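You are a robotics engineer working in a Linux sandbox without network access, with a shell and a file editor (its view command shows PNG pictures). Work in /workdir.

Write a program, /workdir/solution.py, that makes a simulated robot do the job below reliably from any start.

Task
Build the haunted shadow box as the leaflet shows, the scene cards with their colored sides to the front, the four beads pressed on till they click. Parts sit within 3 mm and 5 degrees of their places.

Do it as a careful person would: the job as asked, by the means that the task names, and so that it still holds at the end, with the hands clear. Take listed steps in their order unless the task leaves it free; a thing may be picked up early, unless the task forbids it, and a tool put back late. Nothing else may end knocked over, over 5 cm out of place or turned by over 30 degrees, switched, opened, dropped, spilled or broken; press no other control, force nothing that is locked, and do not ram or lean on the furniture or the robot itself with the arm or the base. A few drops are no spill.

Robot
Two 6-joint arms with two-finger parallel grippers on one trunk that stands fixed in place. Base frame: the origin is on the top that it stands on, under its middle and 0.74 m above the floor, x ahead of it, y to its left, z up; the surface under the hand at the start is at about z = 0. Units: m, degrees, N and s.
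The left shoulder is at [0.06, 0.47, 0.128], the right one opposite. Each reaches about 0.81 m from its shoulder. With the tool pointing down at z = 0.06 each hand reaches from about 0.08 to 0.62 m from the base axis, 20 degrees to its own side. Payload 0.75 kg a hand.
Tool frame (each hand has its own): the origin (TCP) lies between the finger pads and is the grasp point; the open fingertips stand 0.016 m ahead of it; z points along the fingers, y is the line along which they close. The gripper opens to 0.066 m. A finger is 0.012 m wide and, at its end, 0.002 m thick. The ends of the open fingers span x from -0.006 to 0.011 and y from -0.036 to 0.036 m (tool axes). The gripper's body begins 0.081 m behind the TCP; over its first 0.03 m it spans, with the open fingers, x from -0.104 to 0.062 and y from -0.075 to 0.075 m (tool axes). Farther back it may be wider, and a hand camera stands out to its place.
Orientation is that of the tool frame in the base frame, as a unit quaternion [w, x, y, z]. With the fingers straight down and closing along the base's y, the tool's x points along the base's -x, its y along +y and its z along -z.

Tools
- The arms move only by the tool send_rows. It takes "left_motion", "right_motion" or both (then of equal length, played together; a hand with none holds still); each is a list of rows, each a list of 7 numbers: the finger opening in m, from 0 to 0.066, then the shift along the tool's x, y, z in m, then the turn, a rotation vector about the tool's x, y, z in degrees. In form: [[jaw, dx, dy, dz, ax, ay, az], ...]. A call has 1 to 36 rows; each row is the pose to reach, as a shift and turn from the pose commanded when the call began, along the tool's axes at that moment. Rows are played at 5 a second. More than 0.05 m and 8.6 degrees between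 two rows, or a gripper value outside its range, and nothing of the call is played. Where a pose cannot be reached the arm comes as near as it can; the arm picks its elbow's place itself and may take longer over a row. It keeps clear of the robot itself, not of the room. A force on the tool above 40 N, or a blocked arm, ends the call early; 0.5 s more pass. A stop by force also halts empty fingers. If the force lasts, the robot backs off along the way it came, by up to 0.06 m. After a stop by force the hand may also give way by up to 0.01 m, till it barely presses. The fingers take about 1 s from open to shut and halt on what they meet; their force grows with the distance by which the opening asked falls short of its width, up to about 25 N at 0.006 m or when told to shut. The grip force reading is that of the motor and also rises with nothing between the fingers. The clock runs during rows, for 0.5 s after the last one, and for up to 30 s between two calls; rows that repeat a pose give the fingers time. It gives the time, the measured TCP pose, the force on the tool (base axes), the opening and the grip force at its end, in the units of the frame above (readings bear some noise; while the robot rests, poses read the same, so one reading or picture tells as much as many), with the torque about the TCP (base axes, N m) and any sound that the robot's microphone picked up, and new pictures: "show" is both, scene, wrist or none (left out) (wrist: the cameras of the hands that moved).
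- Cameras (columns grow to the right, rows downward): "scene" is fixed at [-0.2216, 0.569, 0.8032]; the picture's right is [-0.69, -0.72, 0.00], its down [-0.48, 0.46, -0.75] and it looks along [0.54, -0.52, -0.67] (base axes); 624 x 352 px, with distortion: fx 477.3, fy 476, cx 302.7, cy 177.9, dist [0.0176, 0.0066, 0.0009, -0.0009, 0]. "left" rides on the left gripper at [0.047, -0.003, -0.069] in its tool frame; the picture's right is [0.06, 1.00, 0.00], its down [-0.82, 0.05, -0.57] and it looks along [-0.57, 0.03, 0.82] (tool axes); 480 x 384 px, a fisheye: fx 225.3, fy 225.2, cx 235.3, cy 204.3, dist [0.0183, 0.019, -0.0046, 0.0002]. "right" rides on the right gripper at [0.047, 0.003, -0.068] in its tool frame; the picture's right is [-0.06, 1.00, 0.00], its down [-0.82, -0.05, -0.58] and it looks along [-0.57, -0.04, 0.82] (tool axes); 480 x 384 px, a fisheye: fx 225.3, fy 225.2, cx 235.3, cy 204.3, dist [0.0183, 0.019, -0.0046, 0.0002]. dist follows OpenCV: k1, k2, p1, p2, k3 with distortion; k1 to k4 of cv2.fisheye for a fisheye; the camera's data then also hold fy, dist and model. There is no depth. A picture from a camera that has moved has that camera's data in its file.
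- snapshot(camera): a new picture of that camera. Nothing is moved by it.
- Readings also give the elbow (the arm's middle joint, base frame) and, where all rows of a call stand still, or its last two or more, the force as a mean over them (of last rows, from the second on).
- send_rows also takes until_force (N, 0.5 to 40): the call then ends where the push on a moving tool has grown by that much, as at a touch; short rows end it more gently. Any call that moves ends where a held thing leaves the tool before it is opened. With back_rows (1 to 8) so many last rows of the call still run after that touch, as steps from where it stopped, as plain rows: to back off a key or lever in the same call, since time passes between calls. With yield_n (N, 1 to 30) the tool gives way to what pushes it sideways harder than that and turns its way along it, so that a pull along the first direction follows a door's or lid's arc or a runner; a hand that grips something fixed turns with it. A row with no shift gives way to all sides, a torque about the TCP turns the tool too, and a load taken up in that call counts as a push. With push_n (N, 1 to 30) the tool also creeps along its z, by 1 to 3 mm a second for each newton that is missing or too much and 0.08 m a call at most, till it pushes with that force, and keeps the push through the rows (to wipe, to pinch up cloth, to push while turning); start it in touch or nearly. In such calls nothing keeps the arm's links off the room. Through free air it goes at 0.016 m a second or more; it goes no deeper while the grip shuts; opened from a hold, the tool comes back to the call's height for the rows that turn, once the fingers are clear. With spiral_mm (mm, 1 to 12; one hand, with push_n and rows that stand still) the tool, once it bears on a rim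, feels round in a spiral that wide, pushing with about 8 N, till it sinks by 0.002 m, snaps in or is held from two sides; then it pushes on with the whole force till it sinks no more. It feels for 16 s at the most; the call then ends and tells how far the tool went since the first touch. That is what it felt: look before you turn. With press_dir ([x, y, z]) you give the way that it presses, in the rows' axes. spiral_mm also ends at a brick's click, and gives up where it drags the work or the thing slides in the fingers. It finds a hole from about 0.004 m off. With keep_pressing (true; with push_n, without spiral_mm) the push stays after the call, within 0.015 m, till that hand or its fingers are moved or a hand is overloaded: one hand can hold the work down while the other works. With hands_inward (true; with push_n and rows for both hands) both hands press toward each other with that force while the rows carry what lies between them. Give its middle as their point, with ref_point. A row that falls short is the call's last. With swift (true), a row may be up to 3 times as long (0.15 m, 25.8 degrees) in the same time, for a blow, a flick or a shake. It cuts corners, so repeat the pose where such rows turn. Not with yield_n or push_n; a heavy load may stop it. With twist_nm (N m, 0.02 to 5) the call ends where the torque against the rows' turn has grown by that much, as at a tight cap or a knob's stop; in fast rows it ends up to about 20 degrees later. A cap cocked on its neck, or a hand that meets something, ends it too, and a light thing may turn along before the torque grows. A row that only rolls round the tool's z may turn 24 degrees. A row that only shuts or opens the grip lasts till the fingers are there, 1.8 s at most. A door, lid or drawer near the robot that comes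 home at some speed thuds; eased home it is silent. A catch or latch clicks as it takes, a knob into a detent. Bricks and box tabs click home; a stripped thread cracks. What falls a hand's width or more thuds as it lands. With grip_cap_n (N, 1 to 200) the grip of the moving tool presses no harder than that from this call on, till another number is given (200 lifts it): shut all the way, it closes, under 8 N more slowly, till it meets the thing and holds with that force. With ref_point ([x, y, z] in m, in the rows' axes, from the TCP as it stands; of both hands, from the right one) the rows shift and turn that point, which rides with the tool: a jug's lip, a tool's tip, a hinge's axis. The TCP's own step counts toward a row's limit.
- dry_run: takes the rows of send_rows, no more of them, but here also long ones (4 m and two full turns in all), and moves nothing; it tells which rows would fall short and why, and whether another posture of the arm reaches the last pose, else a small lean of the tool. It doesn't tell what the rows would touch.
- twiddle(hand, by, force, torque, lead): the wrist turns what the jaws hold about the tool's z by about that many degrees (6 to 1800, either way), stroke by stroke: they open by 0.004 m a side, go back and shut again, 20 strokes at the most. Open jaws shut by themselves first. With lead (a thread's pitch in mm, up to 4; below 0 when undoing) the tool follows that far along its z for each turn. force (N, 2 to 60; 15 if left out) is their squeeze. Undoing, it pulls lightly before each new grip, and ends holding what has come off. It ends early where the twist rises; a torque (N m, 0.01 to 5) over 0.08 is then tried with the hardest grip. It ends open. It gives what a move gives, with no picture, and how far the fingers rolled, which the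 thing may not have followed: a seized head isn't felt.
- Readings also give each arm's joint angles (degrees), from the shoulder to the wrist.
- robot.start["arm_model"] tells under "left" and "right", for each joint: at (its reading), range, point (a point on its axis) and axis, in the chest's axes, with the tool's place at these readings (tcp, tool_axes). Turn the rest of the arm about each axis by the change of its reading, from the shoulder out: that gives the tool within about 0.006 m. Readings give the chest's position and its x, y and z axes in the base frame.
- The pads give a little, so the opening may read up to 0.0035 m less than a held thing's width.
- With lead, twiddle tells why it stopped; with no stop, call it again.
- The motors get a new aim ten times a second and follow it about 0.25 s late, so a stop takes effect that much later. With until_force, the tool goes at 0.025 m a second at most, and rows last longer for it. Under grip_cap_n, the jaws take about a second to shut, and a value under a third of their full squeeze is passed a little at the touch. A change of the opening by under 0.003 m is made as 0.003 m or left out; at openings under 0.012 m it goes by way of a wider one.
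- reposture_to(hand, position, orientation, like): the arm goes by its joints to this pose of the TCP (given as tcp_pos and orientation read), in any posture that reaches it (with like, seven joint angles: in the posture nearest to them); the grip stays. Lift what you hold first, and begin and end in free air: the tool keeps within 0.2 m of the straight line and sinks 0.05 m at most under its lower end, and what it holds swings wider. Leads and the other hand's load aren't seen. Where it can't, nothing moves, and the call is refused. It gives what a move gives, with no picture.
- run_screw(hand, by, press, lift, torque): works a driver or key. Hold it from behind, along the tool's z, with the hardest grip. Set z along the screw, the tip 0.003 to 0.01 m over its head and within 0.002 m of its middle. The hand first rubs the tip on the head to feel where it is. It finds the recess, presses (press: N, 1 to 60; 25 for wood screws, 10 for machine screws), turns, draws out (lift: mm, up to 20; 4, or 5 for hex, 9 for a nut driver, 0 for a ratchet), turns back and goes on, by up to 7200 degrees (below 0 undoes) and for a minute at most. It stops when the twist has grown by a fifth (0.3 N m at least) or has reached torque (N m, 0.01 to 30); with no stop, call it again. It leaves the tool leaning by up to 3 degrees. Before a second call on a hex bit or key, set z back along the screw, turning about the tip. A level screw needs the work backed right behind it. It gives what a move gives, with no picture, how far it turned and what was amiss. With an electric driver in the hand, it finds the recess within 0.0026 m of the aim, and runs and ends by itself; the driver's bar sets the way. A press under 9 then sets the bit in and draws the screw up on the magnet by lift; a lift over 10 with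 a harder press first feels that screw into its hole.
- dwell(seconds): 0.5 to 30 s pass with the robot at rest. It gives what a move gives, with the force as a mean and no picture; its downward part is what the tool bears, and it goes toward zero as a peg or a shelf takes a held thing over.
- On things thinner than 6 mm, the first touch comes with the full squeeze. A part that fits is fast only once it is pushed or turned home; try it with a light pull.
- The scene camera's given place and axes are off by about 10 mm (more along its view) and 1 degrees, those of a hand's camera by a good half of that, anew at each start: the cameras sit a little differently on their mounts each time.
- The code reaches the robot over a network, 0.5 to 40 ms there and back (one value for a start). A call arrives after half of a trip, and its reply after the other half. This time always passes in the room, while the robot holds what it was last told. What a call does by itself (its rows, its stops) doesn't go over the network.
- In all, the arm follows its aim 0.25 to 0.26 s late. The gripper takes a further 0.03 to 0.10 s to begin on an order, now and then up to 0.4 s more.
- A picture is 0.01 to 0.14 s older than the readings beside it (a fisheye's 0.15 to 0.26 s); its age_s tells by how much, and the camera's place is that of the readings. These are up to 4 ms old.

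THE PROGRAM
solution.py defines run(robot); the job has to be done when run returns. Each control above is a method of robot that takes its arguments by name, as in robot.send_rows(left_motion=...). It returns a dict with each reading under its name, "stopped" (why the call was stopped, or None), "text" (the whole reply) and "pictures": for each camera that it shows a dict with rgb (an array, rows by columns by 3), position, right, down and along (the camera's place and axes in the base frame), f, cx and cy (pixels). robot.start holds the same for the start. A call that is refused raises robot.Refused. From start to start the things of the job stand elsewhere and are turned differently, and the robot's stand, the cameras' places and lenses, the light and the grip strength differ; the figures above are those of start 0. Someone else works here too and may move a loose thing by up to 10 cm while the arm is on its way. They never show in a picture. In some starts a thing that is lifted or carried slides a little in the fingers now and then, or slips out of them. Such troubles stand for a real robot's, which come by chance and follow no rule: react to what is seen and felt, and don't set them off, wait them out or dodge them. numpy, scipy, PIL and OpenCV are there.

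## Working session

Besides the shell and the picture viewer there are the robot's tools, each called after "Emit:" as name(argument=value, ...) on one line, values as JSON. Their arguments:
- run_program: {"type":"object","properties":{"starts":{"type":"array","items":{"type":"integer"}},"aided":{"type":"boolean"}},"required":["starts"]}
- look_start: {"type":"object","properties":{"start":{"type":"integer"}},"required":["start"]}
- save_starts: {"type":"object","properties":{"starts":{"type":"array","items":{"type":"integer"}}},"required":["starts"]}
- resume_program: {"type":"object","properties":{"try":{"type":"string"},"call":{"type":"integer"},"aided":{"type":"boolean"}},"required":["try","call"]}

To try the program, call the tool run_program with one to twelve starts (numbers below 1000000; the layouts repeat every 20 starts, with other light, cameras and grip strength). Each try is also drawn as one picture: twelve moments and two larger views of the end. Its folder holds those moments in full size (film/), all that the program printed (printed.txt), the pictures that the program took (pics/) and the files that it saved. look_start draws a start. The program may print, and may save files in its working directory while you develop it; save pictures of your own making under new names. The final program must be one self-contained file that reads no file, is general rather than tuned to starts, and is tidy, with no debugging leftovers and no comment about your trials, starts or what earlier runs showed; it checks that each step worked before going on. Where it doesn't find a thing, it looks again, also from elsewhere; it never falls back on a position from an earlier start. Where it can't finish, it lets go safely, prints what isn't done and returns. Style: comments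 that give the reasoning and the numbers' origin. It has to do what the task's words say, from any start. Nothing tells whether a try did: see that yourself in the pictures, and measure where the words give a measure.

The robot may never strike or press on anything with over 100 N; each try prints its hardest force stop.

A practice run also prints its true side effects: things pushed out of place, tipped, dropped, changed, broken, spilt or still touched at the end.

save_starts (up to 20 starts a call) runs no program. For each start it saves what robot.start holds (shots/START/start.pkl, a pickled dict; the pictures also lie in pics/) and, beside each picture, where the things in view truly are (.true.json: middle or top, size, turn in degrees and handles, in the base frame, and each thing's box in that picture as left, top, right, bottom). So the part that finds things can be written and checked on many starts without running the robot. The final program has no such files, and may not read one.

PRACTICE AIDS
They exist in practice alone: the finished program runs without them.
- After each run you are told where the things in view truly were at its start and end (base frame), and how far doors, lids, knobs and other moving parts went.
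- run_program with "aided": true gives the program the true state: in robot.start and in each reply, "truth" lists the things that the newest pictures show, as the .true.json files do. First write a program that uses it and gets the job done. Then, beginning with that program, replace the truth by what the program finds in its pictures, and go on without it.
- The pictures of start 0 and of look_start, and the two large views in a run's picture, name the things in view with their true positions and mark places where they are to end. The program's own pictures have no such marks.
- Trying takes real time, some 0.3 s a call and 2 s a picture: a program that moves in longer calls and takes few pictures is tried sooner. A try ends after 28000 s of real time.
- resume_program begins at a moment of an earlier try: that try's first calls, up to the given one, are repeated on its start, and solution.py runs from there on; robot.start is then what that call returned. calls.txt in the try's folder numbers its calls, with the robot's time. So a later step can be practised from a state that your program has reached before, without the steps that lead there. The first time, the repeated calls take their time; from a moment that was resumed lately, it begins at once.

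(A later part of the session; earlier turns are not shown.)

```bash
cd /workdir && cat dev/f_world.py
```

```text
from scipy.linalg import block_diag
from e_arm import *

PLANAR = [0, 1, 5]
# What the arm's model leaves unexplained from one picture to the next.
POSE_NOISE = np.array([0.25, 0.25, 0.25, 0.08, 0.08, 0.08])
# How far a part may be from where it is thought to be: in its place, and in the fingers (tool axes).
IN_PLACE = np.array([1.0, 1.0, 0.2, 0.5, 1.0, 0.7])
IN_HAND = np.array([1.2, 0.25, 1.2, 1.2, 2.0, 0.7])
# How far a lost part may be from a pose of the search's grid (world axes) if it lies flat, and if it leans.
LYING, LEANING = (3, 3, 0.2, 0.3, 0.3, 7), (3, 3, 3, 9, 9, 8)


def planar(p):
    return pose(p[:3, 3] * [1, 1, 0], turn(np.degrees(np.arctan2(p[1, 0] - p[0, 1], p[0, 0] + p[1, 1])) * Z))


class Grip:
    """A way to hold a part: the pads meet at a point, along an axis that is turned about z from y; the
    fingers lean about that axis, and may reach deep past the point. A grip by the edges lets the part swivel
    between the pads. For a part that lies flat, the fingertips sink on from there until they touch what it
    lies on. tool is the tool's pose in the part's frame."""

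    def __init__(self, point, heading, lean, width, cost=0.0, slack=14, deep=0, by_edges=False, sink=0):
        rotation = turn(heading * Z) @ turn(-lean * Y) @ DOWN
        self.tool = pose(point - rotation @ (PAD - deep * Z), rotation)
        self.width, self.jaw, self.sink = width - 2 * TOE_IN * max(deep, 0), min(width + slack, OPEN), sink
        self.cost = cost + (0 if sink else ((lean + 90) % 180 - 90) / 40) ** 2
        self.swivel = np.array([0, 0.3, 0, 3, 1, 1]) * by_edges


def grips_at(points, headings, leans, width, cost=lambda point: 0.0, **more):
    return [Grip(np.array(point, float), heading, lean, width, cost(point), **more)
            for point in points for heading in headings for lean in leans]


def flat_grips(point, width, thickness):
    """Grips from either face by the side edges of a flat figure. The fingertips, which are 10 wide, are
    brought to 3 over what it lies on and then sink."""
    found = []
    for slant in range(-45, 46, 15):
        sin, cos = np.sin(np.radians(abs(slant))), np.cos(np.radians(slant))
        deep = (thickness / 2 - 3 - 5 * sin) / cos - (FINGER[0, 2] - PAD[2])
        found += grips_at([point], (0, 180), (90 + slant, -90 - slant), width, lambda p: (slant / 15) ** 2,
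                       slack=10, deep=deep, by_edges=True, sink=3 / cos)
    return found


def spread_in_world(node, spread):
    """A covariance in a node's own axes, from spreads along and about the world's axes."""
    axes = np.kron(np.eye(2), node.world()[:3, :3])
    return axes.T @ variances(spread) @ axes


class Part(Node):
    """seat is the part's place in the base's frame. It goes in from depth above that, its tip first, with
    play to each side, and is let go when it is drop short of it. The way there leads through a gate.
    turns are those about z that leave it alike, rests the ways that it can lie (the handiest first), and the
    crown is where a fingertip can push it down. It is seated with one of its grips; the spare ones serve to
    take it up or hand it on."""

    turns, tip, gates, drop, play, crown, spare_grips = (0,), np.zeros(3), (22 * Z,), 0, 0.7, None, []

    def __init__(self, name, shape, board, place, seat, seat_turn=0):
        super().__init__(name, pose(place), board, shape)
        self.seat = pose(seat, turn(seat_turn * Z))
        self.doubt, self.lost, self.clicked, self.setbacks = variances(IN_PLACE), False, False, 0
        self.corners = shape.hulls.corners.reshape(-1, 3)
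        self.middle, self.size = (self.corners.min(0) + self.corners.max(0)) / 2, np.ptp(self.corners, axis=0).max()

    def tilts(self):
        """Turns that bring each side of the part to the top, about 25 degrees apart."""
        return [tilt * (turn(way * Z) @ Y) for tilt in np.linspace(0, 180, 8) for way in np.linspace(
            0, 360, 1 + int(14 * np.sin(np.radians(tilt))) * (len(self.turns) == 1), endpoint=False)]

    def orientations(self, tilts):
        return [turn(yaw * Z) @ turn(tilt) for tilt in tilts
                for yaw in range(0, 360, 360 if len(self.turns) > 1 and abs(turn(tilt)[2, 2]) > 0.99 else 18)]


class Candle(Part):
    depth, drop, play, turns, gates, rests = TENON, 5, 1, range(0, 360, 10), (12 * Z,), (0 * Y, 90 * Y)
    grips = grips_at([(0, 0, 20)], range(0, 360, 20), (-30, -24, -18, -12, -6, 0, 6, 12, 18, 24, 30), 36, slack=10)
    spare_grips = grips_at([(0, 0, 15)], range(0, 360, 20), (-60, -50, -40, 40, 50, 60), 36)


class Wall(Part):
    # It comes in sideways between its posts, which leave 5 mm at each end.
    depth, tip, gates, crown = TENON, -TENON * Z, (-30 * Y + 6 * Z, 30 * Y + 6 * Z), np.array([0, 3, WALL_HEIGHT])
    rests = (0 * X, 90 * Y, -90 * Y, 180 * X, 90 * X, -90 * X)
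    grips = grips_at([(x, 0, 88) for x in (-30, -10, 10, 30)], (0, 180), range(-60, 61, 15), 14, lambda p: (p[0] / 40) ** 2)
    spare_grips = (grips_at([(-30, 0, 40)], (0,), (60, 90, 120), 14) + grips_at([(30, 0, 40)], (0,), (-60, -90, -120), 14)
                   + grips_at([(30, 0, 40)], (180,), (60, 90, 120), 14) + grips_at([(-30, 0, 40)], (180,), (-60, -90, -120), 14)
                   + grips_at([(0, 0, 10)], (0, 180), (150, 180, 210), 14)
                   + grips_at([(0, 0, -8)], (-90, 90), (-135, -120, -105, 105, 120, 135), 60, deep=-1.5))


class Card(Part):
    # The fingers stay above the card behind; the grooves guide the last few millimetres.
    depth, drop, play, crown, rests = WALL_HEIGHT, 11, 2, CARD_HEIGHT * Z, (0 * Y, 90 * Y, -90 * Y)
    grips = grips_at([(0, y, 97) for y in range(-45, 46, 15)], (-90, 90), range(-50, 51, 10), 3, lambda p: (p[1] / 45) ** 2, slack=11)


class Roof(Part):
    depth, play, crown, rests = PIN_TOP - POST_TOP, 1.5, np.array([0, -21, 26]), (0 * X,)
    grips = grips_at([(0, y, 15) for y in (-10, 0)], (-90, 90), range(-45, 46, 9), 20, lambda p: (p[1] / 15) ** 2)


class Bead(Part):
    # Until it is pressed on, it rests 1.2 mm high.
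    depth, drop, play, turns, crown = PIN_TOP - POST_TOP - 4, 2, 1, range(0, 360, 20), 18 * Z
    rests = (0 * Y, 90 * Y, 180 * Y)
    grips = grips_at([(0, 0, 10)], turns, (-50, -40, -28, -15, 0, 15, 28, 40, 50), 15.6)
    spare_grips = grips_at([(0, 0, 10)], turns, (-140, -130, -80, -65, -50, 50, 65, 80, 130, 140), 15.6, lambda p: 2, deep=-2.5)


class Figure(Part):
    depth, tip, rests = TENON, -TENON * Z, (90 * Y, 0 * X, 90 * X, 180 * X)

    def __init__(self, name, *more):
        super().__init__(name, figure_shape(name), *more)
        outline = np.array(FIGURES[name][1])
        wide, height = outline[np.argmax(outline[:, 0] * (outline[:, 1] > 12))]
        self.grips = grips_at([(0, 0, 14)], (-90, 90), range(-45, 46, 15), 4)
        if name == "cat":
            wide, height = 9.6, 30
        # Under the roof's edge there is no room for a finger behind a figure: those are held by their edges.
        # The deeper the fingers reach past the widest place, the farther it can slide without falling out.
        for deep, cost in {"ghost": ((8, 1), (4, 3), (2, 5), (0, 8)), "pumpkin": ((4, 2), (0, 4))}.get(name, [(0, 2)]):
            self.grips += grips_at([(0, 0, height)], (0, 180), [*range(-56, 57, 8), -20, 20], 2 * wide, lambda p: cost,
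                                slack=10, deep=deep, by_edges=True)
        self.spare_grips = (grips_at([(0, 0, -7), (0, 0, 14)], (-90, 90), range(0, 360, 20), 4, lambda p: 1)
                            + flat_grips((0, 0, -8), 24, 4))
        if name in ("cat", "pumpkin"):
            self.spare_grips += flat_grips((0, 0, height), 2 * wide, 4)


class World:
    """Where everything is. One Kalman filter holds the flaws of both arms and the places of the three
    boards, since each picture ties one to the other; the parts hang on the boards or the hands."""

    def __init__(self, robot):
        self.left, self.right = self.arms = Arm(robot, "left"), Arm(robot, "right")
        self.left.other, self.right.other = self.right, self.left
        self.room = Hulls.join([room_hulls(), leaflet_hulls(470)])
        self.base = Node("base", pose((335, -40, 0)), None, base_shape())
        self.rack = Node("rack", pose((350, 230, 0)), None, board_shape(125, 125))
        self.tray = Node("tray", pose((340, -315, 0)), None, board_shape(125, 130))
        self.boards = [self.base, self.rack, self.tray]
        self.doubt = variances(np.r_[FLAW_SPREAD, FLAW_SPREAD, [35, 30, 9] * 3])
        rack, tray, top = self.rack, self.tray, BOARD
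        self.candles = [Candle("candle", candle_shape(), tray, (x, -102, top), (79, y, DECK - TENON)) for x, y in ((25, 32), (93, -32))]
        self.walls = [Wall("wall", wall_shape(), rack, (x, 100, top), (0, y, DECK), angle)
                      for x, y, angle in ((-62, -80, 180), (62, 80, 0))]
        self.cards = [Card(colour + " card", card_shape(colour), rack, (x, -35, 5), (40 - 20 * k, 0, DECK))
                      for k, (colour, x) in enumerate(zip(CARD_COLOURS, (-46, 0, 92, -92, 46)))]
        self.roof = Roof("roof", roof_shape(), tray, (51, 34, top), (0, 0, POST_TOP))
        self.beads = [Bead("bead", bead_shape(), tray, (-98, 90 - 60 * k, top), (x, y, POST_TOP + 4)) for k, (x, y) in enumerate(POSTS)]
        self.figures = [Figure(name, tray, (-46.5, y, top), seat) for name, y, seat in (
            ("pumpkin", 99, (-85, 0, DECK)), ("ghost", -27, (-85, 52, DECK)), ("cat", 36, (-85, -52, DECK)),
            ("bat", -95, (0, 0, POST_TOP + 26)))]
        self.parts = self.candles + self.walls + self.cards + [self.roof] + self.beads + self.figures

    def on(self, board):
        return [board] + [part for part in self.parts if part.parent is board and not part.lost]

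    @property
    def things(self):
        return self.boards + [part for part in self.parts if not part.lost]

    @property
    def scene(self):
        return self.things + [node for arm in self.arms for node in (arm.tool, *arm.fingers)]

    def slots(self, thing):
        """Where an arm's flaws or a board's place lie in the filter."""
        n = len(FLAW_MEAN)
        if thing in self.arms:
            return np.arange(n) + n * self.arms.index(thing)
        return np.arange(3) + 2 * n + 3 * self.boards.index(thing)

    def unsettle(self, board, shift, angle):
        i = self.slots(board)
        self.doubt[i, i] += np.array([shift, shift, angle]) ** 2

    def views(self, *arms):
        views = [arm.mask_fingers(arm.view()) for arm in arms]
        for view, arm in zip(views, arms):
            view.arm = arm
        return views

    def prepare(self, views, targets, loose=None, doubt=np.zeros((0, 0))):
        """A fit of the hands, the boards and perhaps a loose node, which may be off with the covariance doubt."""
        effects = np.zeros((6 * 5, len(self.doubt)))
        for k, arm in enumerate(self.arms):
            effects[6 * k:6 * k + 6, self.slots(arm)] = arm.flaw_effects()
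            arm.nudge, arm.tool.local = np.eye(4), arm.true_pose(arm.q)
        for k, board in enumerate(self.boards):
            effects[12 + 6 * k + np.array(PLANAR), self.slots(board)] = 1
        shared = effects @ self.doubt @ effects.T + variances(np.r_[POSE_NOISE, POSE_NOISE, np.zeros(18)])
        free = [arm.tool for arm in self.arms] + self.boards + ([loose] if loose else [])
        fit = Fit(views, targets, free, block_diag(shared, doubt), self.scene)
        fit.effects, fit.shared = effects, shared
        return fit

    def commit(self, fit):
        """Pass what the fit has found on to the filter."""
        gain = self.doubt @ fit.effects.T @ np.linalg.inv(fit.shared)
        change = gain @ fit.drift()[:30]
        self.doubt -= gain @ (fit.shared - fit.covariance[:30, :30]) @ gain.T
        # A large step is true only to first order.
        self.doubt = (self.doubt + self.doubt.T) / 2 + np.diag((0.04 * change) ** 2 * (np.arange(len(change)) < 2 * len(FLAW_MEAN)))
        for arm in self.arms:
            arm.flaws = arm.flaws + change[self.slots(arm)]
            arm.nudge = inverse(arm.true_pose(arm.q)) @ arm.tool.local
        for board in self.boards:
            board.local = planar(board.local)

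    def seek_board(self, views, board, targets):
        """Fit a board, with what stands on it, to the views, searching as widely as the filter is unsure."""
        fit, view = self.prepare(views, targets), views[0]
        tool = view.arm.tool
        # The board's seeming error, in its own axes, is its own less the hand's.
        relative = inverse(board.local) @ tool.local
        seeming, i, k = np.zeros((6, 30)), 6 * fit.free.index(tool), 6 * fit.free.index(board)
        seeming[:, k:k + 6] = np.eye(6)
        seeming[:, i:i + 6] = -np.array([twist_of(relative @ twist(step) @ inverse(relative)) for step in 0.01 * np.eye(6)]).T / 0.01
        doubt = seeming @ fit.shared @ seeming.T
        size = np.sqrt(np.trace(doubt[:3, :3]))
        if size < 1.5:
            return fit.run()
        own_share, results = (fit.shared @ seeming.T @ np.linalg.inv(doubt))[k:k + 6], []
        for found in candidates([view], targets, board, doubt, self.scene, count=8000 if size > 20 else 1500, keep=5):
            board.local = planar(board.local @ twist(own_share @ twist_of(inverse(board.local) @ found)))
            tool.local = board.local @ inverse(found) @ tool.local
            results.append((fit.run().merit(), fit.state()))
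            fit.restore(fit.prior)
        fit.restore(max(results, key=lambda r: r[0])[1])
        return fit.run((2, 1.5))

    def find_board(self, views, board, targets):
        """The fit, if the views show the board where it was, or nudged, or moved; else None."""
        saved = self.doubt.copy()
        for shift, angle, needed in ((0, 0, 0), (4, 2, 50), (50, 12, 100)):
            self.unsettle(board, shift, angle)
            fit = self.seek_board(views, board, targets)
            # One of the things on it may have been taken away.
            share, count = max(fit.support(board, *(t for t in targets if t is not gone)) for gone in targets)
            if share > 0.62 and count > max(needed, 25) or count <= 25 and not needed:
                return fit
            fit.restore(fit.prior)
        self.doubt = saved

    def refind(self, views, part, node, doubt, wider):
        """Search round where a part is thought to be, and move the node that it hangs on (or itself) if the
        views bear out another pose clearly better. True then."""
        before = node.local

        def refine(local, covariance):
            node.local = local
            fit = Fit(views, [part], [node], covariance, self.scene).run()
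            return fit.merit(), fit.support()[0], node.local

        best = stay = refine(before, doubt)
        for covariance in wider:
            node.local = before
            found = candidates(views, [part], node, covariance, self.scene, count=2500, keep=4)
            best = max([best] + [refine(local, covariance / 16 + doubt) for local in found], key=lambda r: r[0])
            if best[1] > 0.6:
                break
        moved = best[0] > 1.35 * stay[0] + 3 and best[1] > 0.55
        node.local = best[2] if moved else before
        return moved

    def look(self, views, board=None, part=None, wider=()):
        """Bring the filter up to date with what the views show of a board (without one: of all, where they are
        thought to be) and of a part. Returns the fit, or None if the board isn't where the views could show it."""
        targets = [node for b in ([board] if board else self.boards) for node in self.on(b) if node is not part]
        fit = self.find_board(views, board, targets) if board else self.prepare(views, targets).run()
        if fit and part:
            node = part.parent if any(arm.held is part for arm in self.arms) else part
            moved, state = self.refind(views, part, node, part.doubt, wider), fit.state()
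            fit.restore(fit.prior)
            fit = self.prepare(views, targets + [part], node, part.doubt + (wider[0] / 16 if moved else 0))
            fit.restore(state)
            fit.run()
        if fit:
            self.commit(fit)
        return fit

    def under(self, places, part):
        """The height of what a part at these places (x, y) would lie on, and which board that is on."""
        heights, boards = np.zeros(len(places)), np.full(len(places), None)
        for node in self.boards + [self.roof]:
            if node is not part and node in self.things and node.chain()[-1] in self.boards:
                world, half = node.world(), node.shape.hulls.corners[0].max(0)
                over = (np.abs((places - world[:2, 3]) @ world[:2, :2]) < half[:2]).all(1)
                heights[over], boards[over] = world[2, 3] + half[2], node.chain()[-1]
        return heights, boards

    def placings(self, views, part, rotations, places, resting):
        """Score a part in each of these orientations with its middle at each of the places, or resting on
        them. A view counts where it can see the place. Gives a few poses for each orientation, the best first."""
        centre, found = places.mean(0), []
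        eyes, probes = [view.camera.world()[:3, 3] for view in views], places + 4 * Z * resting
        weights = [lookup(view.open, view.pixels(probes)[None])[0] * ~hidden(probes, eye, self.things) for view, eye in zip(views, eyes)]
        blurs = [max(round(view.focal[0] * part.size / 14 / norm(eye - centre)), 2) for view, eye in zip(views, eyes)]
        for rotation in rotations:
            foot = rotation @ part.middle
            foot[2] = (part.corners @ rotation[2]).min() if resting else foot[2]
            part.local, trials = pose(centre - foot, rotation), np.c_[(places - centre) @ rotation, 0 * places]
            scores = sum(weight * Match([view], [part], part, [part]).score(trials, blur)
                         for view, weight, blur in zip(views, weights, blurs)) / (sum(weights) + 0.3)
            for _ in range(4 if resting else 1):
                k = scores.argmax()
                found.append((scores[k], pose(places[k] - foot, rotation)))
                scores[np.linalg.norm(places - places[k], axis=1) < part.size / 2] = -9
        return [local for _, local in sorted(found, key=lambda f: -f[0])]

    def rest_placings(self, views, part, middle, reach):
        """The same for each way that a part can rest, all over a patch of the table and the boards."""
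        steps = np.arange(-reach, reach, max(part.size / 14, 2.5))
        places = np.array(np.meshgrid(steps, steps)).reshape(2, -1).T
        places = middle[:2] + places[np.linalg.norm(places, axis=1) < reach]
        return self.placings(views, part, part.orientations(part.rests), np.c_[places, self.under(places, part)[0]], True)

    def bear_out(self, views, part, local, spread):
        """Fit a part from near a pose. Gives how well the views then bear it out (0 to 1), the pose and its doubt."""
        part.local, scene = local, self.things + [part]
        doubt = spread_in_world(part, spread)
        part.local = candidates(views, [part], part, doubt, scene, count=500, keep=1)[0]
        fit = Fit(views, [part], [part], doubt, scene).run()
        share, count = fit.support()
        return share * count / (count + 10) * min(colour_match(views, part, scene) / 0.4, 1), part.local, fit.covariance

    def spots(self, views, part, middle, reach):
        """Where in a patch a lost part most likely is, the best first."""
        tried = []
        for local in self.rest_placings(views, part, middle, reach):
            if len(tried) < 8 and all(norm(apply(local, part.middle) - apply(other, part.middle)) > part.size / 2 for other in tried):
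                tried.append(local)
        results = sorted((self.bear_out(views, part, local, LEANING) for local in tried), key=lambda r: -r[0])
        print("dbg", [(round(merit, 2), apply(local, part.middle).round()) for merit, local, _ in results[:4]])
        return [apply(local, part.middle) for merit, local, _ in results if merit > 0.25]

    def identify(self, views, part, spot):
        """Try a lost part at a spot in every orientation. If near views bear one out, it is put there. True then."""
        steps = np.arange(-2, 3) * max(part.size / 14, 2.5)
        places = spot + np.array(np.meshgrid(steps, steps, steps)).reshape(3, -1).T
        resting, seat = self.rest_placings(views, part, spot, part.size / 2), self.base.local @ part.seat
        loose = self.placings(views, part, part.orientations(part.tilts()), places, False)
        results = [self.bear_out(views, part, local, LYING) for local in resting[:6] + [seat]]
        # It takes more to believe that it leans on something than that it lies flat.
        results += [(0.9 * merit, *rest) for merit, *rest in (self.bear_out(views, part, local, LEANING) for local in loose[:14])]
        merit, part.local, doubt = max(results, key=lambda r: r[0])
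        print("dbg", merit, np.round([r[0] for r in results], 2), apply(part.local, part.middle), part.local[2, :3])
        if merit < 0.5:
            return False
        # A round part is taken as turned so that one of its grips closes level.
        spin = np.degrees(np.arctan2(part.local[2, 1], part.local[2, 0])) * (len(part.turns) > 1)
        part.local, part.lost = part.local @ pose(rotation=turn(spin * Z)), False
        part.doubt = spread_in_world(part, IN_PLACE if merit in [r[0] for r in results[:7]] else [1] * 6)
        part.hang(self.under(apply(part.local, part.middle)[None, :2], part)[1][0])
        return True
```

```bash
cd /workdir && cat dev/d_vision.py
```

```text
from b_shape import *


class Node:
    """A frame that hangs on a parent frame (or on the world), with the shape that it carries."""

    def __init__(self, name, local, parent=None, shape=None):
        self.name, self.local, self.parent, self.shape = name, local, parent, shape

    def world(self):
        return self.local if self.parent is None else self.parent.world() @ self.local

    def chain(self):
        return [self] + (self.parent.chain() if self.parent else [])

    def hang(self, parent):
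        """Change the parent and stay in place."""
        here = self.world()
        self.parent, self.local = parent, here if parent is None else inverse(parent.world()) @ here


def variances(spread):
    return np.diag(np.maximum(np.ravel(spread), 0.01) ** 2)


def lookup(image, pixels):
    flat = pixels.reshape(-1, pixels.shape[-2], 2).astype(np.float32)
    out = cv2.remap(image, flat[..., 0], flat[..., 1], cv2.INTER_LINEAR, borderMode=cv2.BORDER_REPLICATE)
    return out.reshape(pixels.shape[:-1] + image.shape[2:])


def paint_match(rgb, paint):
    """0 to 1: how well white-balanced colours agree with paints. The 0.05 keeps the grain of dark
    places out of the ratios."""
    log = np.log(np.maximum(rgb, 0) + 0.05)
    red, blue, leeway, least, most = np.moveaxis(PAINT_TABLE[paint], -1, 0)
    light = rgb.mean(-1)
    off = ((log[..., 0] - log[..., 1] - red) ** 2 + (log[..., 2] - log[..., 1] - blue) ** 2 / 2) / leeway ** 2
    return np.exp(-0.5 * (off + (np.maximum(least - light, 0) / 0.06) ** 2 + (np.maximum(light - most, 0) / 0.1) ** 2))


class View:
    """A picture of a hand's fisheye camera, and the node of that camera."""

    def __init__(self, picture, camera):
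        self.camera, self.raw = camera, picture["rgb"]
        self.focal = np.array([picture["f"], picture["fy"]])
        self.centre = np.array([picture["cx"], picture["cy"]])
        self.dist = np.array(picture["dist"], float)
        rgb = cv2.GaussianBlur(self.raw.astype(np.float32), (0, 0), 0.6)
        self.rgb = rgb / self.white(rgb)
        rows, columns = np.indices(rgb.shape[:2])
        # The lens lights a circle 1.19 focal lengths in radius.
        self.open = (np.hypot(columns - self.centre[0], rows - self.centre[1]) < 1.14 * self.focal[0]).astype(np.float32)
        self.open[:3], self.open[-3:], self.open[:, :3], self.open[:, -3:] = 0, 0, 0, 0
        self.own = set()
        self.maps = {}

    @staticmethod
    def white(rgb):
        """The colour of the table, the room's walls and the leaflet: the bright pixels with the most blue."""
        pixels = rgb[::4, ::4].reshape(-1, 3) + 1
        pixels = pixels[pixels[:, 2] >= np.percentile(pixels[:, 2], 88)]
        return np.median(pixels, 0)

    def project(self, points):
        """Pixels of points in the camera's frame."""
        r = np.hypot(points[..., 0], points[..., 1]) + 1e-9
        t = np.arctan2(r, points[..., 2])
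        k, t2 = self.dist.astype(points.dtype), t * t
        scale = t * (1 + t2 * (k[0] + t2 * (k[1] + t2 * (k[2] + t2 * k[3])))) / r
        return points[..., :2] * scale[..., None] * self.focal.astype(points.dtype) + self.centre.astype(points.dtype)

    def pixels(self, world_points):
        return self.project(apply(inverse(self.camera.world()), world_points))

    def cover(self, world_points, margin):
        """Blank out what a convex body close to the lens hides. Lines bend in a fisheye picture, so the
        hull is taken in a flat projection and then bent."""
        points = apply(inverse(self.camera.world()), world_points)
        hull = cv2.convexHull((points[:, :2] / np.maximum(points[:, 2:], 1)).astype(np.float32), returnPoints=False)[:, 0]
        rays = unit(points[hull])
        t = np.linspace(0, 1, 12)[None, :, None]
        outline = self.project((rays[:, None] * (1 - t) + np.roll(rays, -1, 0)[:, None] * t).reshape(-1, 3))
        outline = np.round(outline * 16).astype(np.int32)
        cv2.fillPoly(self.open, [outline], 0, shift=4)
        cv2.polylines(self.open, [outline], True, 0, 2 * margin + 1, shift=4)

    def edge_map(self, blur):
        """Edges as a field of doubled angles: a model edge scores where it runs along them, while
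        clutter averages out."""
        if "edges" not in self.maps:
            log = np.log(self.rgb + 0.08)
            light = log.mean(2, keepdims=True)
            channels = np.concatenate([light, 1.5 * (log - light)], 2)
            gx, gy = (cv2.Sobel(channels, cv2.CV_32F, i, 1 - i) / 8 for i in (1, 0))
            xx, xy, yy = (gx * gx).sum(2), (gx * gy).sum(2), (gy * gy).sum(2)
            self.maps["edges"] = np.dstack([xx - yy, 2 * xy]) * (self.open / (xx + yy + 0.04 ** 2))[..., None]
        if blur not in self.maps:
            self.maps[blur] = cv2.GaussianBlur(self.maps["edges"], (0, 0), blur) * np.sqrt(1 + blur ** 2 / 2).astype(np.float32)
        return self.maps[blur]

    def paint_map(self, paint, blur):
        if ("paint", paint) not in self.maps:
            self.maps["paint", paint] = (paint_match(self.rgb, paint) * self.open + 0.3 * (1 - self.open)).astype(np.float32)
        if (paint, blur) not in self.maps:
            self.maps[paint, blur] = cv2.GaussianBlur(self.maps["paint", paint], (0, 0), blur)
        return self.maps[paint, blur]


def hidden(points, eye, nodes, own=None):
    """Which world points lie behind the boxes of these nodes. The boxes of the points' own node are
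    shrunk so that its surface stays in view, the others are grown to keep off their outlines."""
    out = np.zeros(len(points), bool)
    for node in nodes:
        if not len(node.shape.boxes):
            continue
        back = inverse(node.world())
        start, ends = apply(back, eye), apply(back, points)
        grow = -0.3 if node is own else 0.6
        low, high = node.shape.boxes[:, 0] - grow, node.shape.boxes[:, 1] + grow
        rate = 1 / (ends - start + 1e-9)
        a, b = (low.min(0) - start) * rate, (high.max(0) - start) * rate
        near = np.flatnonzero(np.minimum(a, b).max(1) < np.minimum(np.maximum(a, b).min(1), 1))
        if len(near):
            a, b = (low - start) * rate[near, None], (high - start) * rate[near, None]
            enter, leave = np.minimum(a, b).max(2), np.maximum(a, b).min(2)
            out[near] |= ((enter < leave) & (enter < 1) & (leave > 0)).any(1)
    return out


def marks_in_view(view, node, scene):
    """The world points and paints of a node's colour marks that face the camera and aren't hidden."""
    world, marks, eye = node.world(), node.shape.marks, view.camera.world()[:3, 3]
    at = apply(world, marks[:, :3])
    seen = (unit(eye - at) * (marks[:, 3:6] @ world[:3, :3].T)).sum(1) > 0.1
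    return np.c_[at, marks[:, 6]][seen & ~hidden(at, eye, [n for n in scene if n not in view.own], node)]


def colour_match(views, node, scene):
    """0 to 1: how well the views show a node's colours; 0.5 if they show none of its marks."""
    matches = [np.array([0.5])]
    for view in views:
        marks = marks_in_view(view, node, scene)
        if len(marks):
            pixels = view.pixels(marks[:, :3])[None]
            match = paint_match(lookup(view.rgb, pixels)[0], marks[:, 3].astype(int))
            matches.append(match[lookup(view.open, pixels)[0] > 0.99])
    return np.concatenate(matches).mean()


class Outline:
    """The edge points of a node that a view should show."""

    def __init__(self, view, node, scene, masked=True):
        self.view, self.node = view, node
        shape, world = node.shape, node.world()
        eye = view.camera.world()[:3, 3]
        self.index = np.arange(len(shape.at))
        at = self.local_points()
        sight = apply(inverse(world), eye) - at
        distance = np.linalg.norm(sight, axis=1)
        sight = sight / distance[:, None]
        face, other = (sight * shape.face).sum(1), (sight * shape.other).sum(1)
        is_round = shape.radius != 0
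        # An edge between two faces that are both in view is faint; it counts only where the narrower
        # face is 4 pixels wide, so that it isn't mixed up with the outline beside it.
        crease = (np.minimum(face, other) > 0) & ~is_round
        wide = np.minimum(face, other) * shape.width * view.focal[0] / distance > 4
        keep = is_round | ((np.maximum(face, other) > 0.03) & (~crease | wide | (shape.width > 90)))
        keep &= np.abs((sight * shape.along).sum(1)) < 0.96
        # The way from the edge into the face that is turned more to the camera.
        first = ((face > other) | (shape.dark > 0))[:, None]
        front, rear = np.where(first, shape.face, shape.other), np.where(first, shape.other, shape.face)
        inward = np.where(is_round[:, None], shape.at - at, front * (front * rear).sum(1)[:, None] - rear)
        self.index, self.inward, self.crease = np.flatnonzero(keep), unit(inward[keep]), crease[keep]
        points, pixels, _ = self.place()
        seen = np.ones(len(points), bool)
        if len(points):
            seen = ~hidden(points, eye, [n for n in scene if n not in view.own], node)
            if masked:
                seen &= lookup(view.open, pixels[None])[0] > 0.99
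        self.keep(seen)

    def keep(self, which):
        self.index, self.inward, self.crease = self.index[which], self.inward[which], self.crease[which]

    def local_points(self):
        shape, i = self.node.shape, self.index
        at, radius = shape.at[i], shape.radius[i, None]
        sight = apply(inverse(self.node.world()), self.view.camera.world()[:3, 3]) - at
        sight[:, 2] = 0
        lean = np.minimum(np.abs(radius) / (np.linalg.norm(sight, axis=1, keepdims=True) + 1e-9), 1)
        sight = unit(sight)
        return at + radius * np.sqrt(1 - lean ** 2) * np.cross(Z, sight) + np.abs(radius) * lean * sight

    def place(self):
        """World points, their pixels, and the edges' outward normals in the picture."""
        local, world = self.local_points(), self.node.world()
        to_camera = inverse(self.view.camera.world()) @ world
        pixels, along, inward = self.view.project(apply(to_camera, np.array(
            [local, local + 0.1 * self.node.shape.along[self.index], local + 0.1 * self.inward])))
        normal = unit((along - pixels)[:, ::-1] * [1, -1])
        normal *= np.where(((inward - pixels) * normal).sum(1) > 0, -1, 1)[:, None]
        return apply(world, local), pixels, normal

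    def measure(self, reach):
        """Seek each edge in the picture, up to reach pixels along its normal."""
        shape, view = self.node.shape, self.view
        _, pixels, normal = self.place()
        n = int(2 * reach)
        steps = np.arange(-n - 5, n + 6) * 0.5
        line = pixels[:, None] + normal[:, None] * steps[:, None]
        side = 1.3 * (normal[:, ::-1] * [1, -1])[:, None]
        colour = (lookup(view.rgb, line) + lookup(view.rgb, line + side) + lookup(view.rgb, line - side)) / 3
        step = colour[:, 6:-2] - colour[:, 2:-6]
        slope = np.linalg.norm(colour[:, 5:-3] - colour[:, 3:-5], axis=2)
        # A change of hue counts for more than one of brightness, which may be a shadow.
        ratio = step / (colour[:, 4:-4] + 0.1)
        light = ratio.mean(2)
        contrast = np.sqrt(light ** 2 + 3 * ((ratio - light[..., None]) ** 2).sum(2))
        merit = contrast / (contrast + 0.15) * (contrast > 0.05)
        merit *= 0.1 + 0.9 * paint_match(colour[:, :-8], shape.paint[self.index, None]) ** 0.5
        merit *= (shape.dark[self.index, None] == 0) | (light < 0)
        before, peak, after = slope[:, :-2], slope[:, 1:-1], slope[:, 2:]
        steps = steps[5:-5]
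        merit = merit[:, 1:-1] * ((peak >= before) & (peak > after))
        best = np.argmax(merit * np.exp(-0.5 * (steps / (0.6 * reach)) ** 2), 1)
        i = np.arange(len(best))
        before, peak, after = before[i, best], peak[i, best], after[i, best]
        offset = steps[best] + 0.25 * np.clip((after - before) / (2 * peak - before - after + 1e-9), -1, 1)
        self.found, self.normal = pixels + normal * offset[:, None], normal
        self.merit = merit[i, best]

    def residual(self):
        """World points, how far (pixels) the found edges lie from them, and how that changes with them."""
        points = apply(self.node.world(), self.local_points())
        back = inverse(self.view.camera.world())
        moved = self.view.project(apply(back, points + 0.01 * np.vstack([[0, 0, 0], np.eye(3)])[:, None]))
        self.miss = ((self.found - moved[0]) * self.normal).sum(1)
        return points, self.miss, (((moved[1:] - moved[0]) * self.normal).sum(2) / 0.01).T

    def good(self):
        return (np.abs(self.miss) < 0.9) & (self.merit > 0.12)


class Fit:
    """Moves the free nodes until the edges of the targets lie on those in the views.

    covariance tells how far the free nodes may lie from where they are when the fit is made: six rows a
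    node, shift and turn in its own axes. scene holds all that can hide something."""

    def __init__(self, views, targets, free, covariance, scene):
        self.views, self.targets, self.free, self.scene = views, targets, free, scene
        self.stiffness, self.covariance = np.linalg.inv(covariance), covariance
        self.prior, self.outlines = self.state(), []

    def state(self):
        return [node.local.copy() for node in self.free]

    def restore(self, state):
        for node, local in zip(self.free, state):
            node.local = local.copy()

    def drift(self):
        return np.concatenate([twist_of(inverse(p) @ node.local) for node, p in zip(self.free, self.prior)])

    def look(self):
        outlines = [Outline(view, node, self.scene) for view in self.views for node in self.targets]
        self.outlines = [o for o in outlines if len(o.index)]

    def rows(self, outline):
        points, miss, gradient = outline.residual()
        jacobian = np.zeros((len(miss), 6 * len(self.free)))
        for k, node in enumerate(self.free):
            sign = (node in outline.node.chain()) - (node in outline.view.camera.chain())
            if sign:
                world = node.world()
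                jacobian[:, 6 * k:6 * k + 3] = sign * gradient @ world[:3, :3]
                jacobian[:, 6 * k + 3:6 * k + 6] = sign * np.radians(np.cross(points - world[:3, 3], gradient) @ world[:3, :3])
        return jacobian, miss

    def run(self, reaches=(5, 3, 2, 1.5)):
        for k, reach in enumerate(reaches):
            if k in (0, len(reaches) - 2):
                self.look()
            for outline in self.outlines:
                outline.measure(reach)
            for scale in (0.4 * reach, 0.25 * reach):
                matrix, pull = self.stiffness.copy(), -self.stiffness @ self.drift()
                for outline in self.outlines:
                    jacobian, miss = self.rows(outline)
                    # Neighbouring points share their errors, so each counts as good to 0.7 pixels only.
                    weight = outline.merit / (1 + (miss / scale) ** 2) / 0.7 ** 2
                    matrix += jacobian.T @ (jacobian * weight[:, None])
                    pull += jacobian.T @ (miss * weight)
                self.covariance = np.linalg.inv(matrix)
                for node, step in zip(self.free, (self.covariance @ pull).reshape(-1, 6)):
                    node.local = node.local @ twist(step)
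        for outline in self.outlines:
            outline.residual()
        return self

    def support(self, *nodes):
        """The share of the edge points in view that lie on an edge in the pictures, and how many are in view."""
        good = np.concatenate([np.zeros(0)] + [o.good() for o in self.outlines if not nodes or o.node in nodes])
        return good.sum() / max(len(good), 1), len(good)

    def merit(self):
        share, count = self.support()
        return share ** 2 * count


class Match:
    """Scores how well the targets' edges and colours would agree with the views if the mover, a node that
    they hang on, were shifted and turned. It is coarse, but fast enough for thousands of trials."""

    def __init__(self, views, targets, mover, scene):
        random, frame, self.sets = np.random.default_rng(0), mover.world(), []
        for view in views:
            eye = view.camera.world()
            edges, marks = [], []
            for node in targets:
                outline = Outline(view, node, scene, masked=False)
                points, _, normal = outline.place()
                plain = ~outline.crease | (node.shape.dark[outline.index] > 0)
                edges.append(np.c_[points, normal[:, 0] ** 2 - normal[:, 1] ** 2, 2 * normal[:, 0] * normal[:, 1]][plain])
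                marks.append(marks_in_view(view, node, scene))
            edges, marks = random.permutation(np.vstack(edges))[:140], random.permutation(np.vstack(marks))[:60]
            sign = (mover in targets[0].chain()) - (mover in view.camera.chain())
            if sign and len(edges):
                points = apply(inverse(frame), np.vstack([edges[:, :3], marks[:, :3]])).astype(np.float32)
                self.sets.append((view, sign, inverse(eye) @ frame, points, edges[:, 3:].astype(np.float32), marks[:, 3].astype(int)))

    def score(self, trials, blur):
        rotations, total = Rotation.from_rotvec(trials[:, 3:], degrees=True).as_matrix(), np.zeros(len(trials))
        for view, sign, to_camera, points, angles, paints in self.sets:
            r, t = rotations, trials[:, :3]
            if sign < 0:
                r = r.transpose(0, 2, 1)
                t = -np.einsum("nij,nj->ni", r, t)
            r, t = (to_camera[:3, :3] @ r).astype(np.float32), apply(to_camera, t).astype(np.float32)
            pixels = view.project(points @ r.transpose(0, 2, 1) + t[:, None])
            total += (lookup(view.edge_map(blur), pixels[:, :len(angles)]) * angles).sum(2).mean(1)
            for paint in set(paints):
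                total += lookup(view.paint_map(paint, blur), pixels[:, len(angles):][:, paints == paint]).sum(1) * 0.7 / len(paints)
        return total / max(len(self.sets), 1)

    def apart(self, a, b):
        """How many pixels two trials lie apart in the first view."""
        view, sign, to_camera, points = self.sets[0][:4]
        at = [view.project(apply(to_camera @ (twist(x) if sign > 0 else inverse(twist(x))), points[::5])) for x in (a, b)]
        return np.median(np.linalg.norm(at[0] - at[1], axis=1))


def candidates(views, targets, mover, doubt, scene, count=1500, keep=3):
    """Poses of the mover, which may be off with the covariance doubt, at which the targets agree best with
    the views: a random search that narrows round the best few."""
    random, root, match = np.random.default_rng(0), np.linalg.cholesky(doubt), Match(views, targets, mover, scene)
    if not match.sets:
        return [mover.local.copy()]
    whiten = np.linalg.inv(root).T

    def score(trials, blur):
        return match.score(trials, blur) - 0.01 * ((trials @ whiten) ** 2).sum(1)

    # The search starts as blurred as its trials lie apart in the picture.
    extent = np.sqrt(sum(match.apart(np.zeros(6), step) ** 2 for step in root.T))
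    blurs = [b for b in (8.0, 5.0, 3.0) if b < 0.25 * extent] + [2.0, 1.2]
    trials = random.normal(size=(count, 6)) @ root.T
    trials[0] = 0
    seeds = []
    for trial in trials[np.argsort(-score(trials, blurs[0]))[:count // 10]]:
        if len(seeds) < keep and all(match.apart(trial, seed) > 1.5 * blurs[0] for seed in seeds):
            seeds.append(trial)
    results = []
    for mean in seeds:
        covariance = doubt * min(0.6, 2.5 * blurs[0] / extent) ** 2
        for blur in np.repeat(blurs, 2):
            trials = mean + random.normal(size=(130, 6)) @ np.linalg.cholesky(covariance + 1e-9 * np.eye(6)).T
            trials[0] = mean
            scores = score(trials, blur)
            elite = trials[np.argsort(-scores)[:14]]
            covariance = 0.35 * covariance + 0.75 * (elite - mean).T @ (elite - mean) / len(elite)
            mean = elite[:7].mean(0)
        results.append((-scores.max(), mover.local @ twist(mean)))
    return [local for _, local in sorted(results, key=lambda r: r[0])]
```

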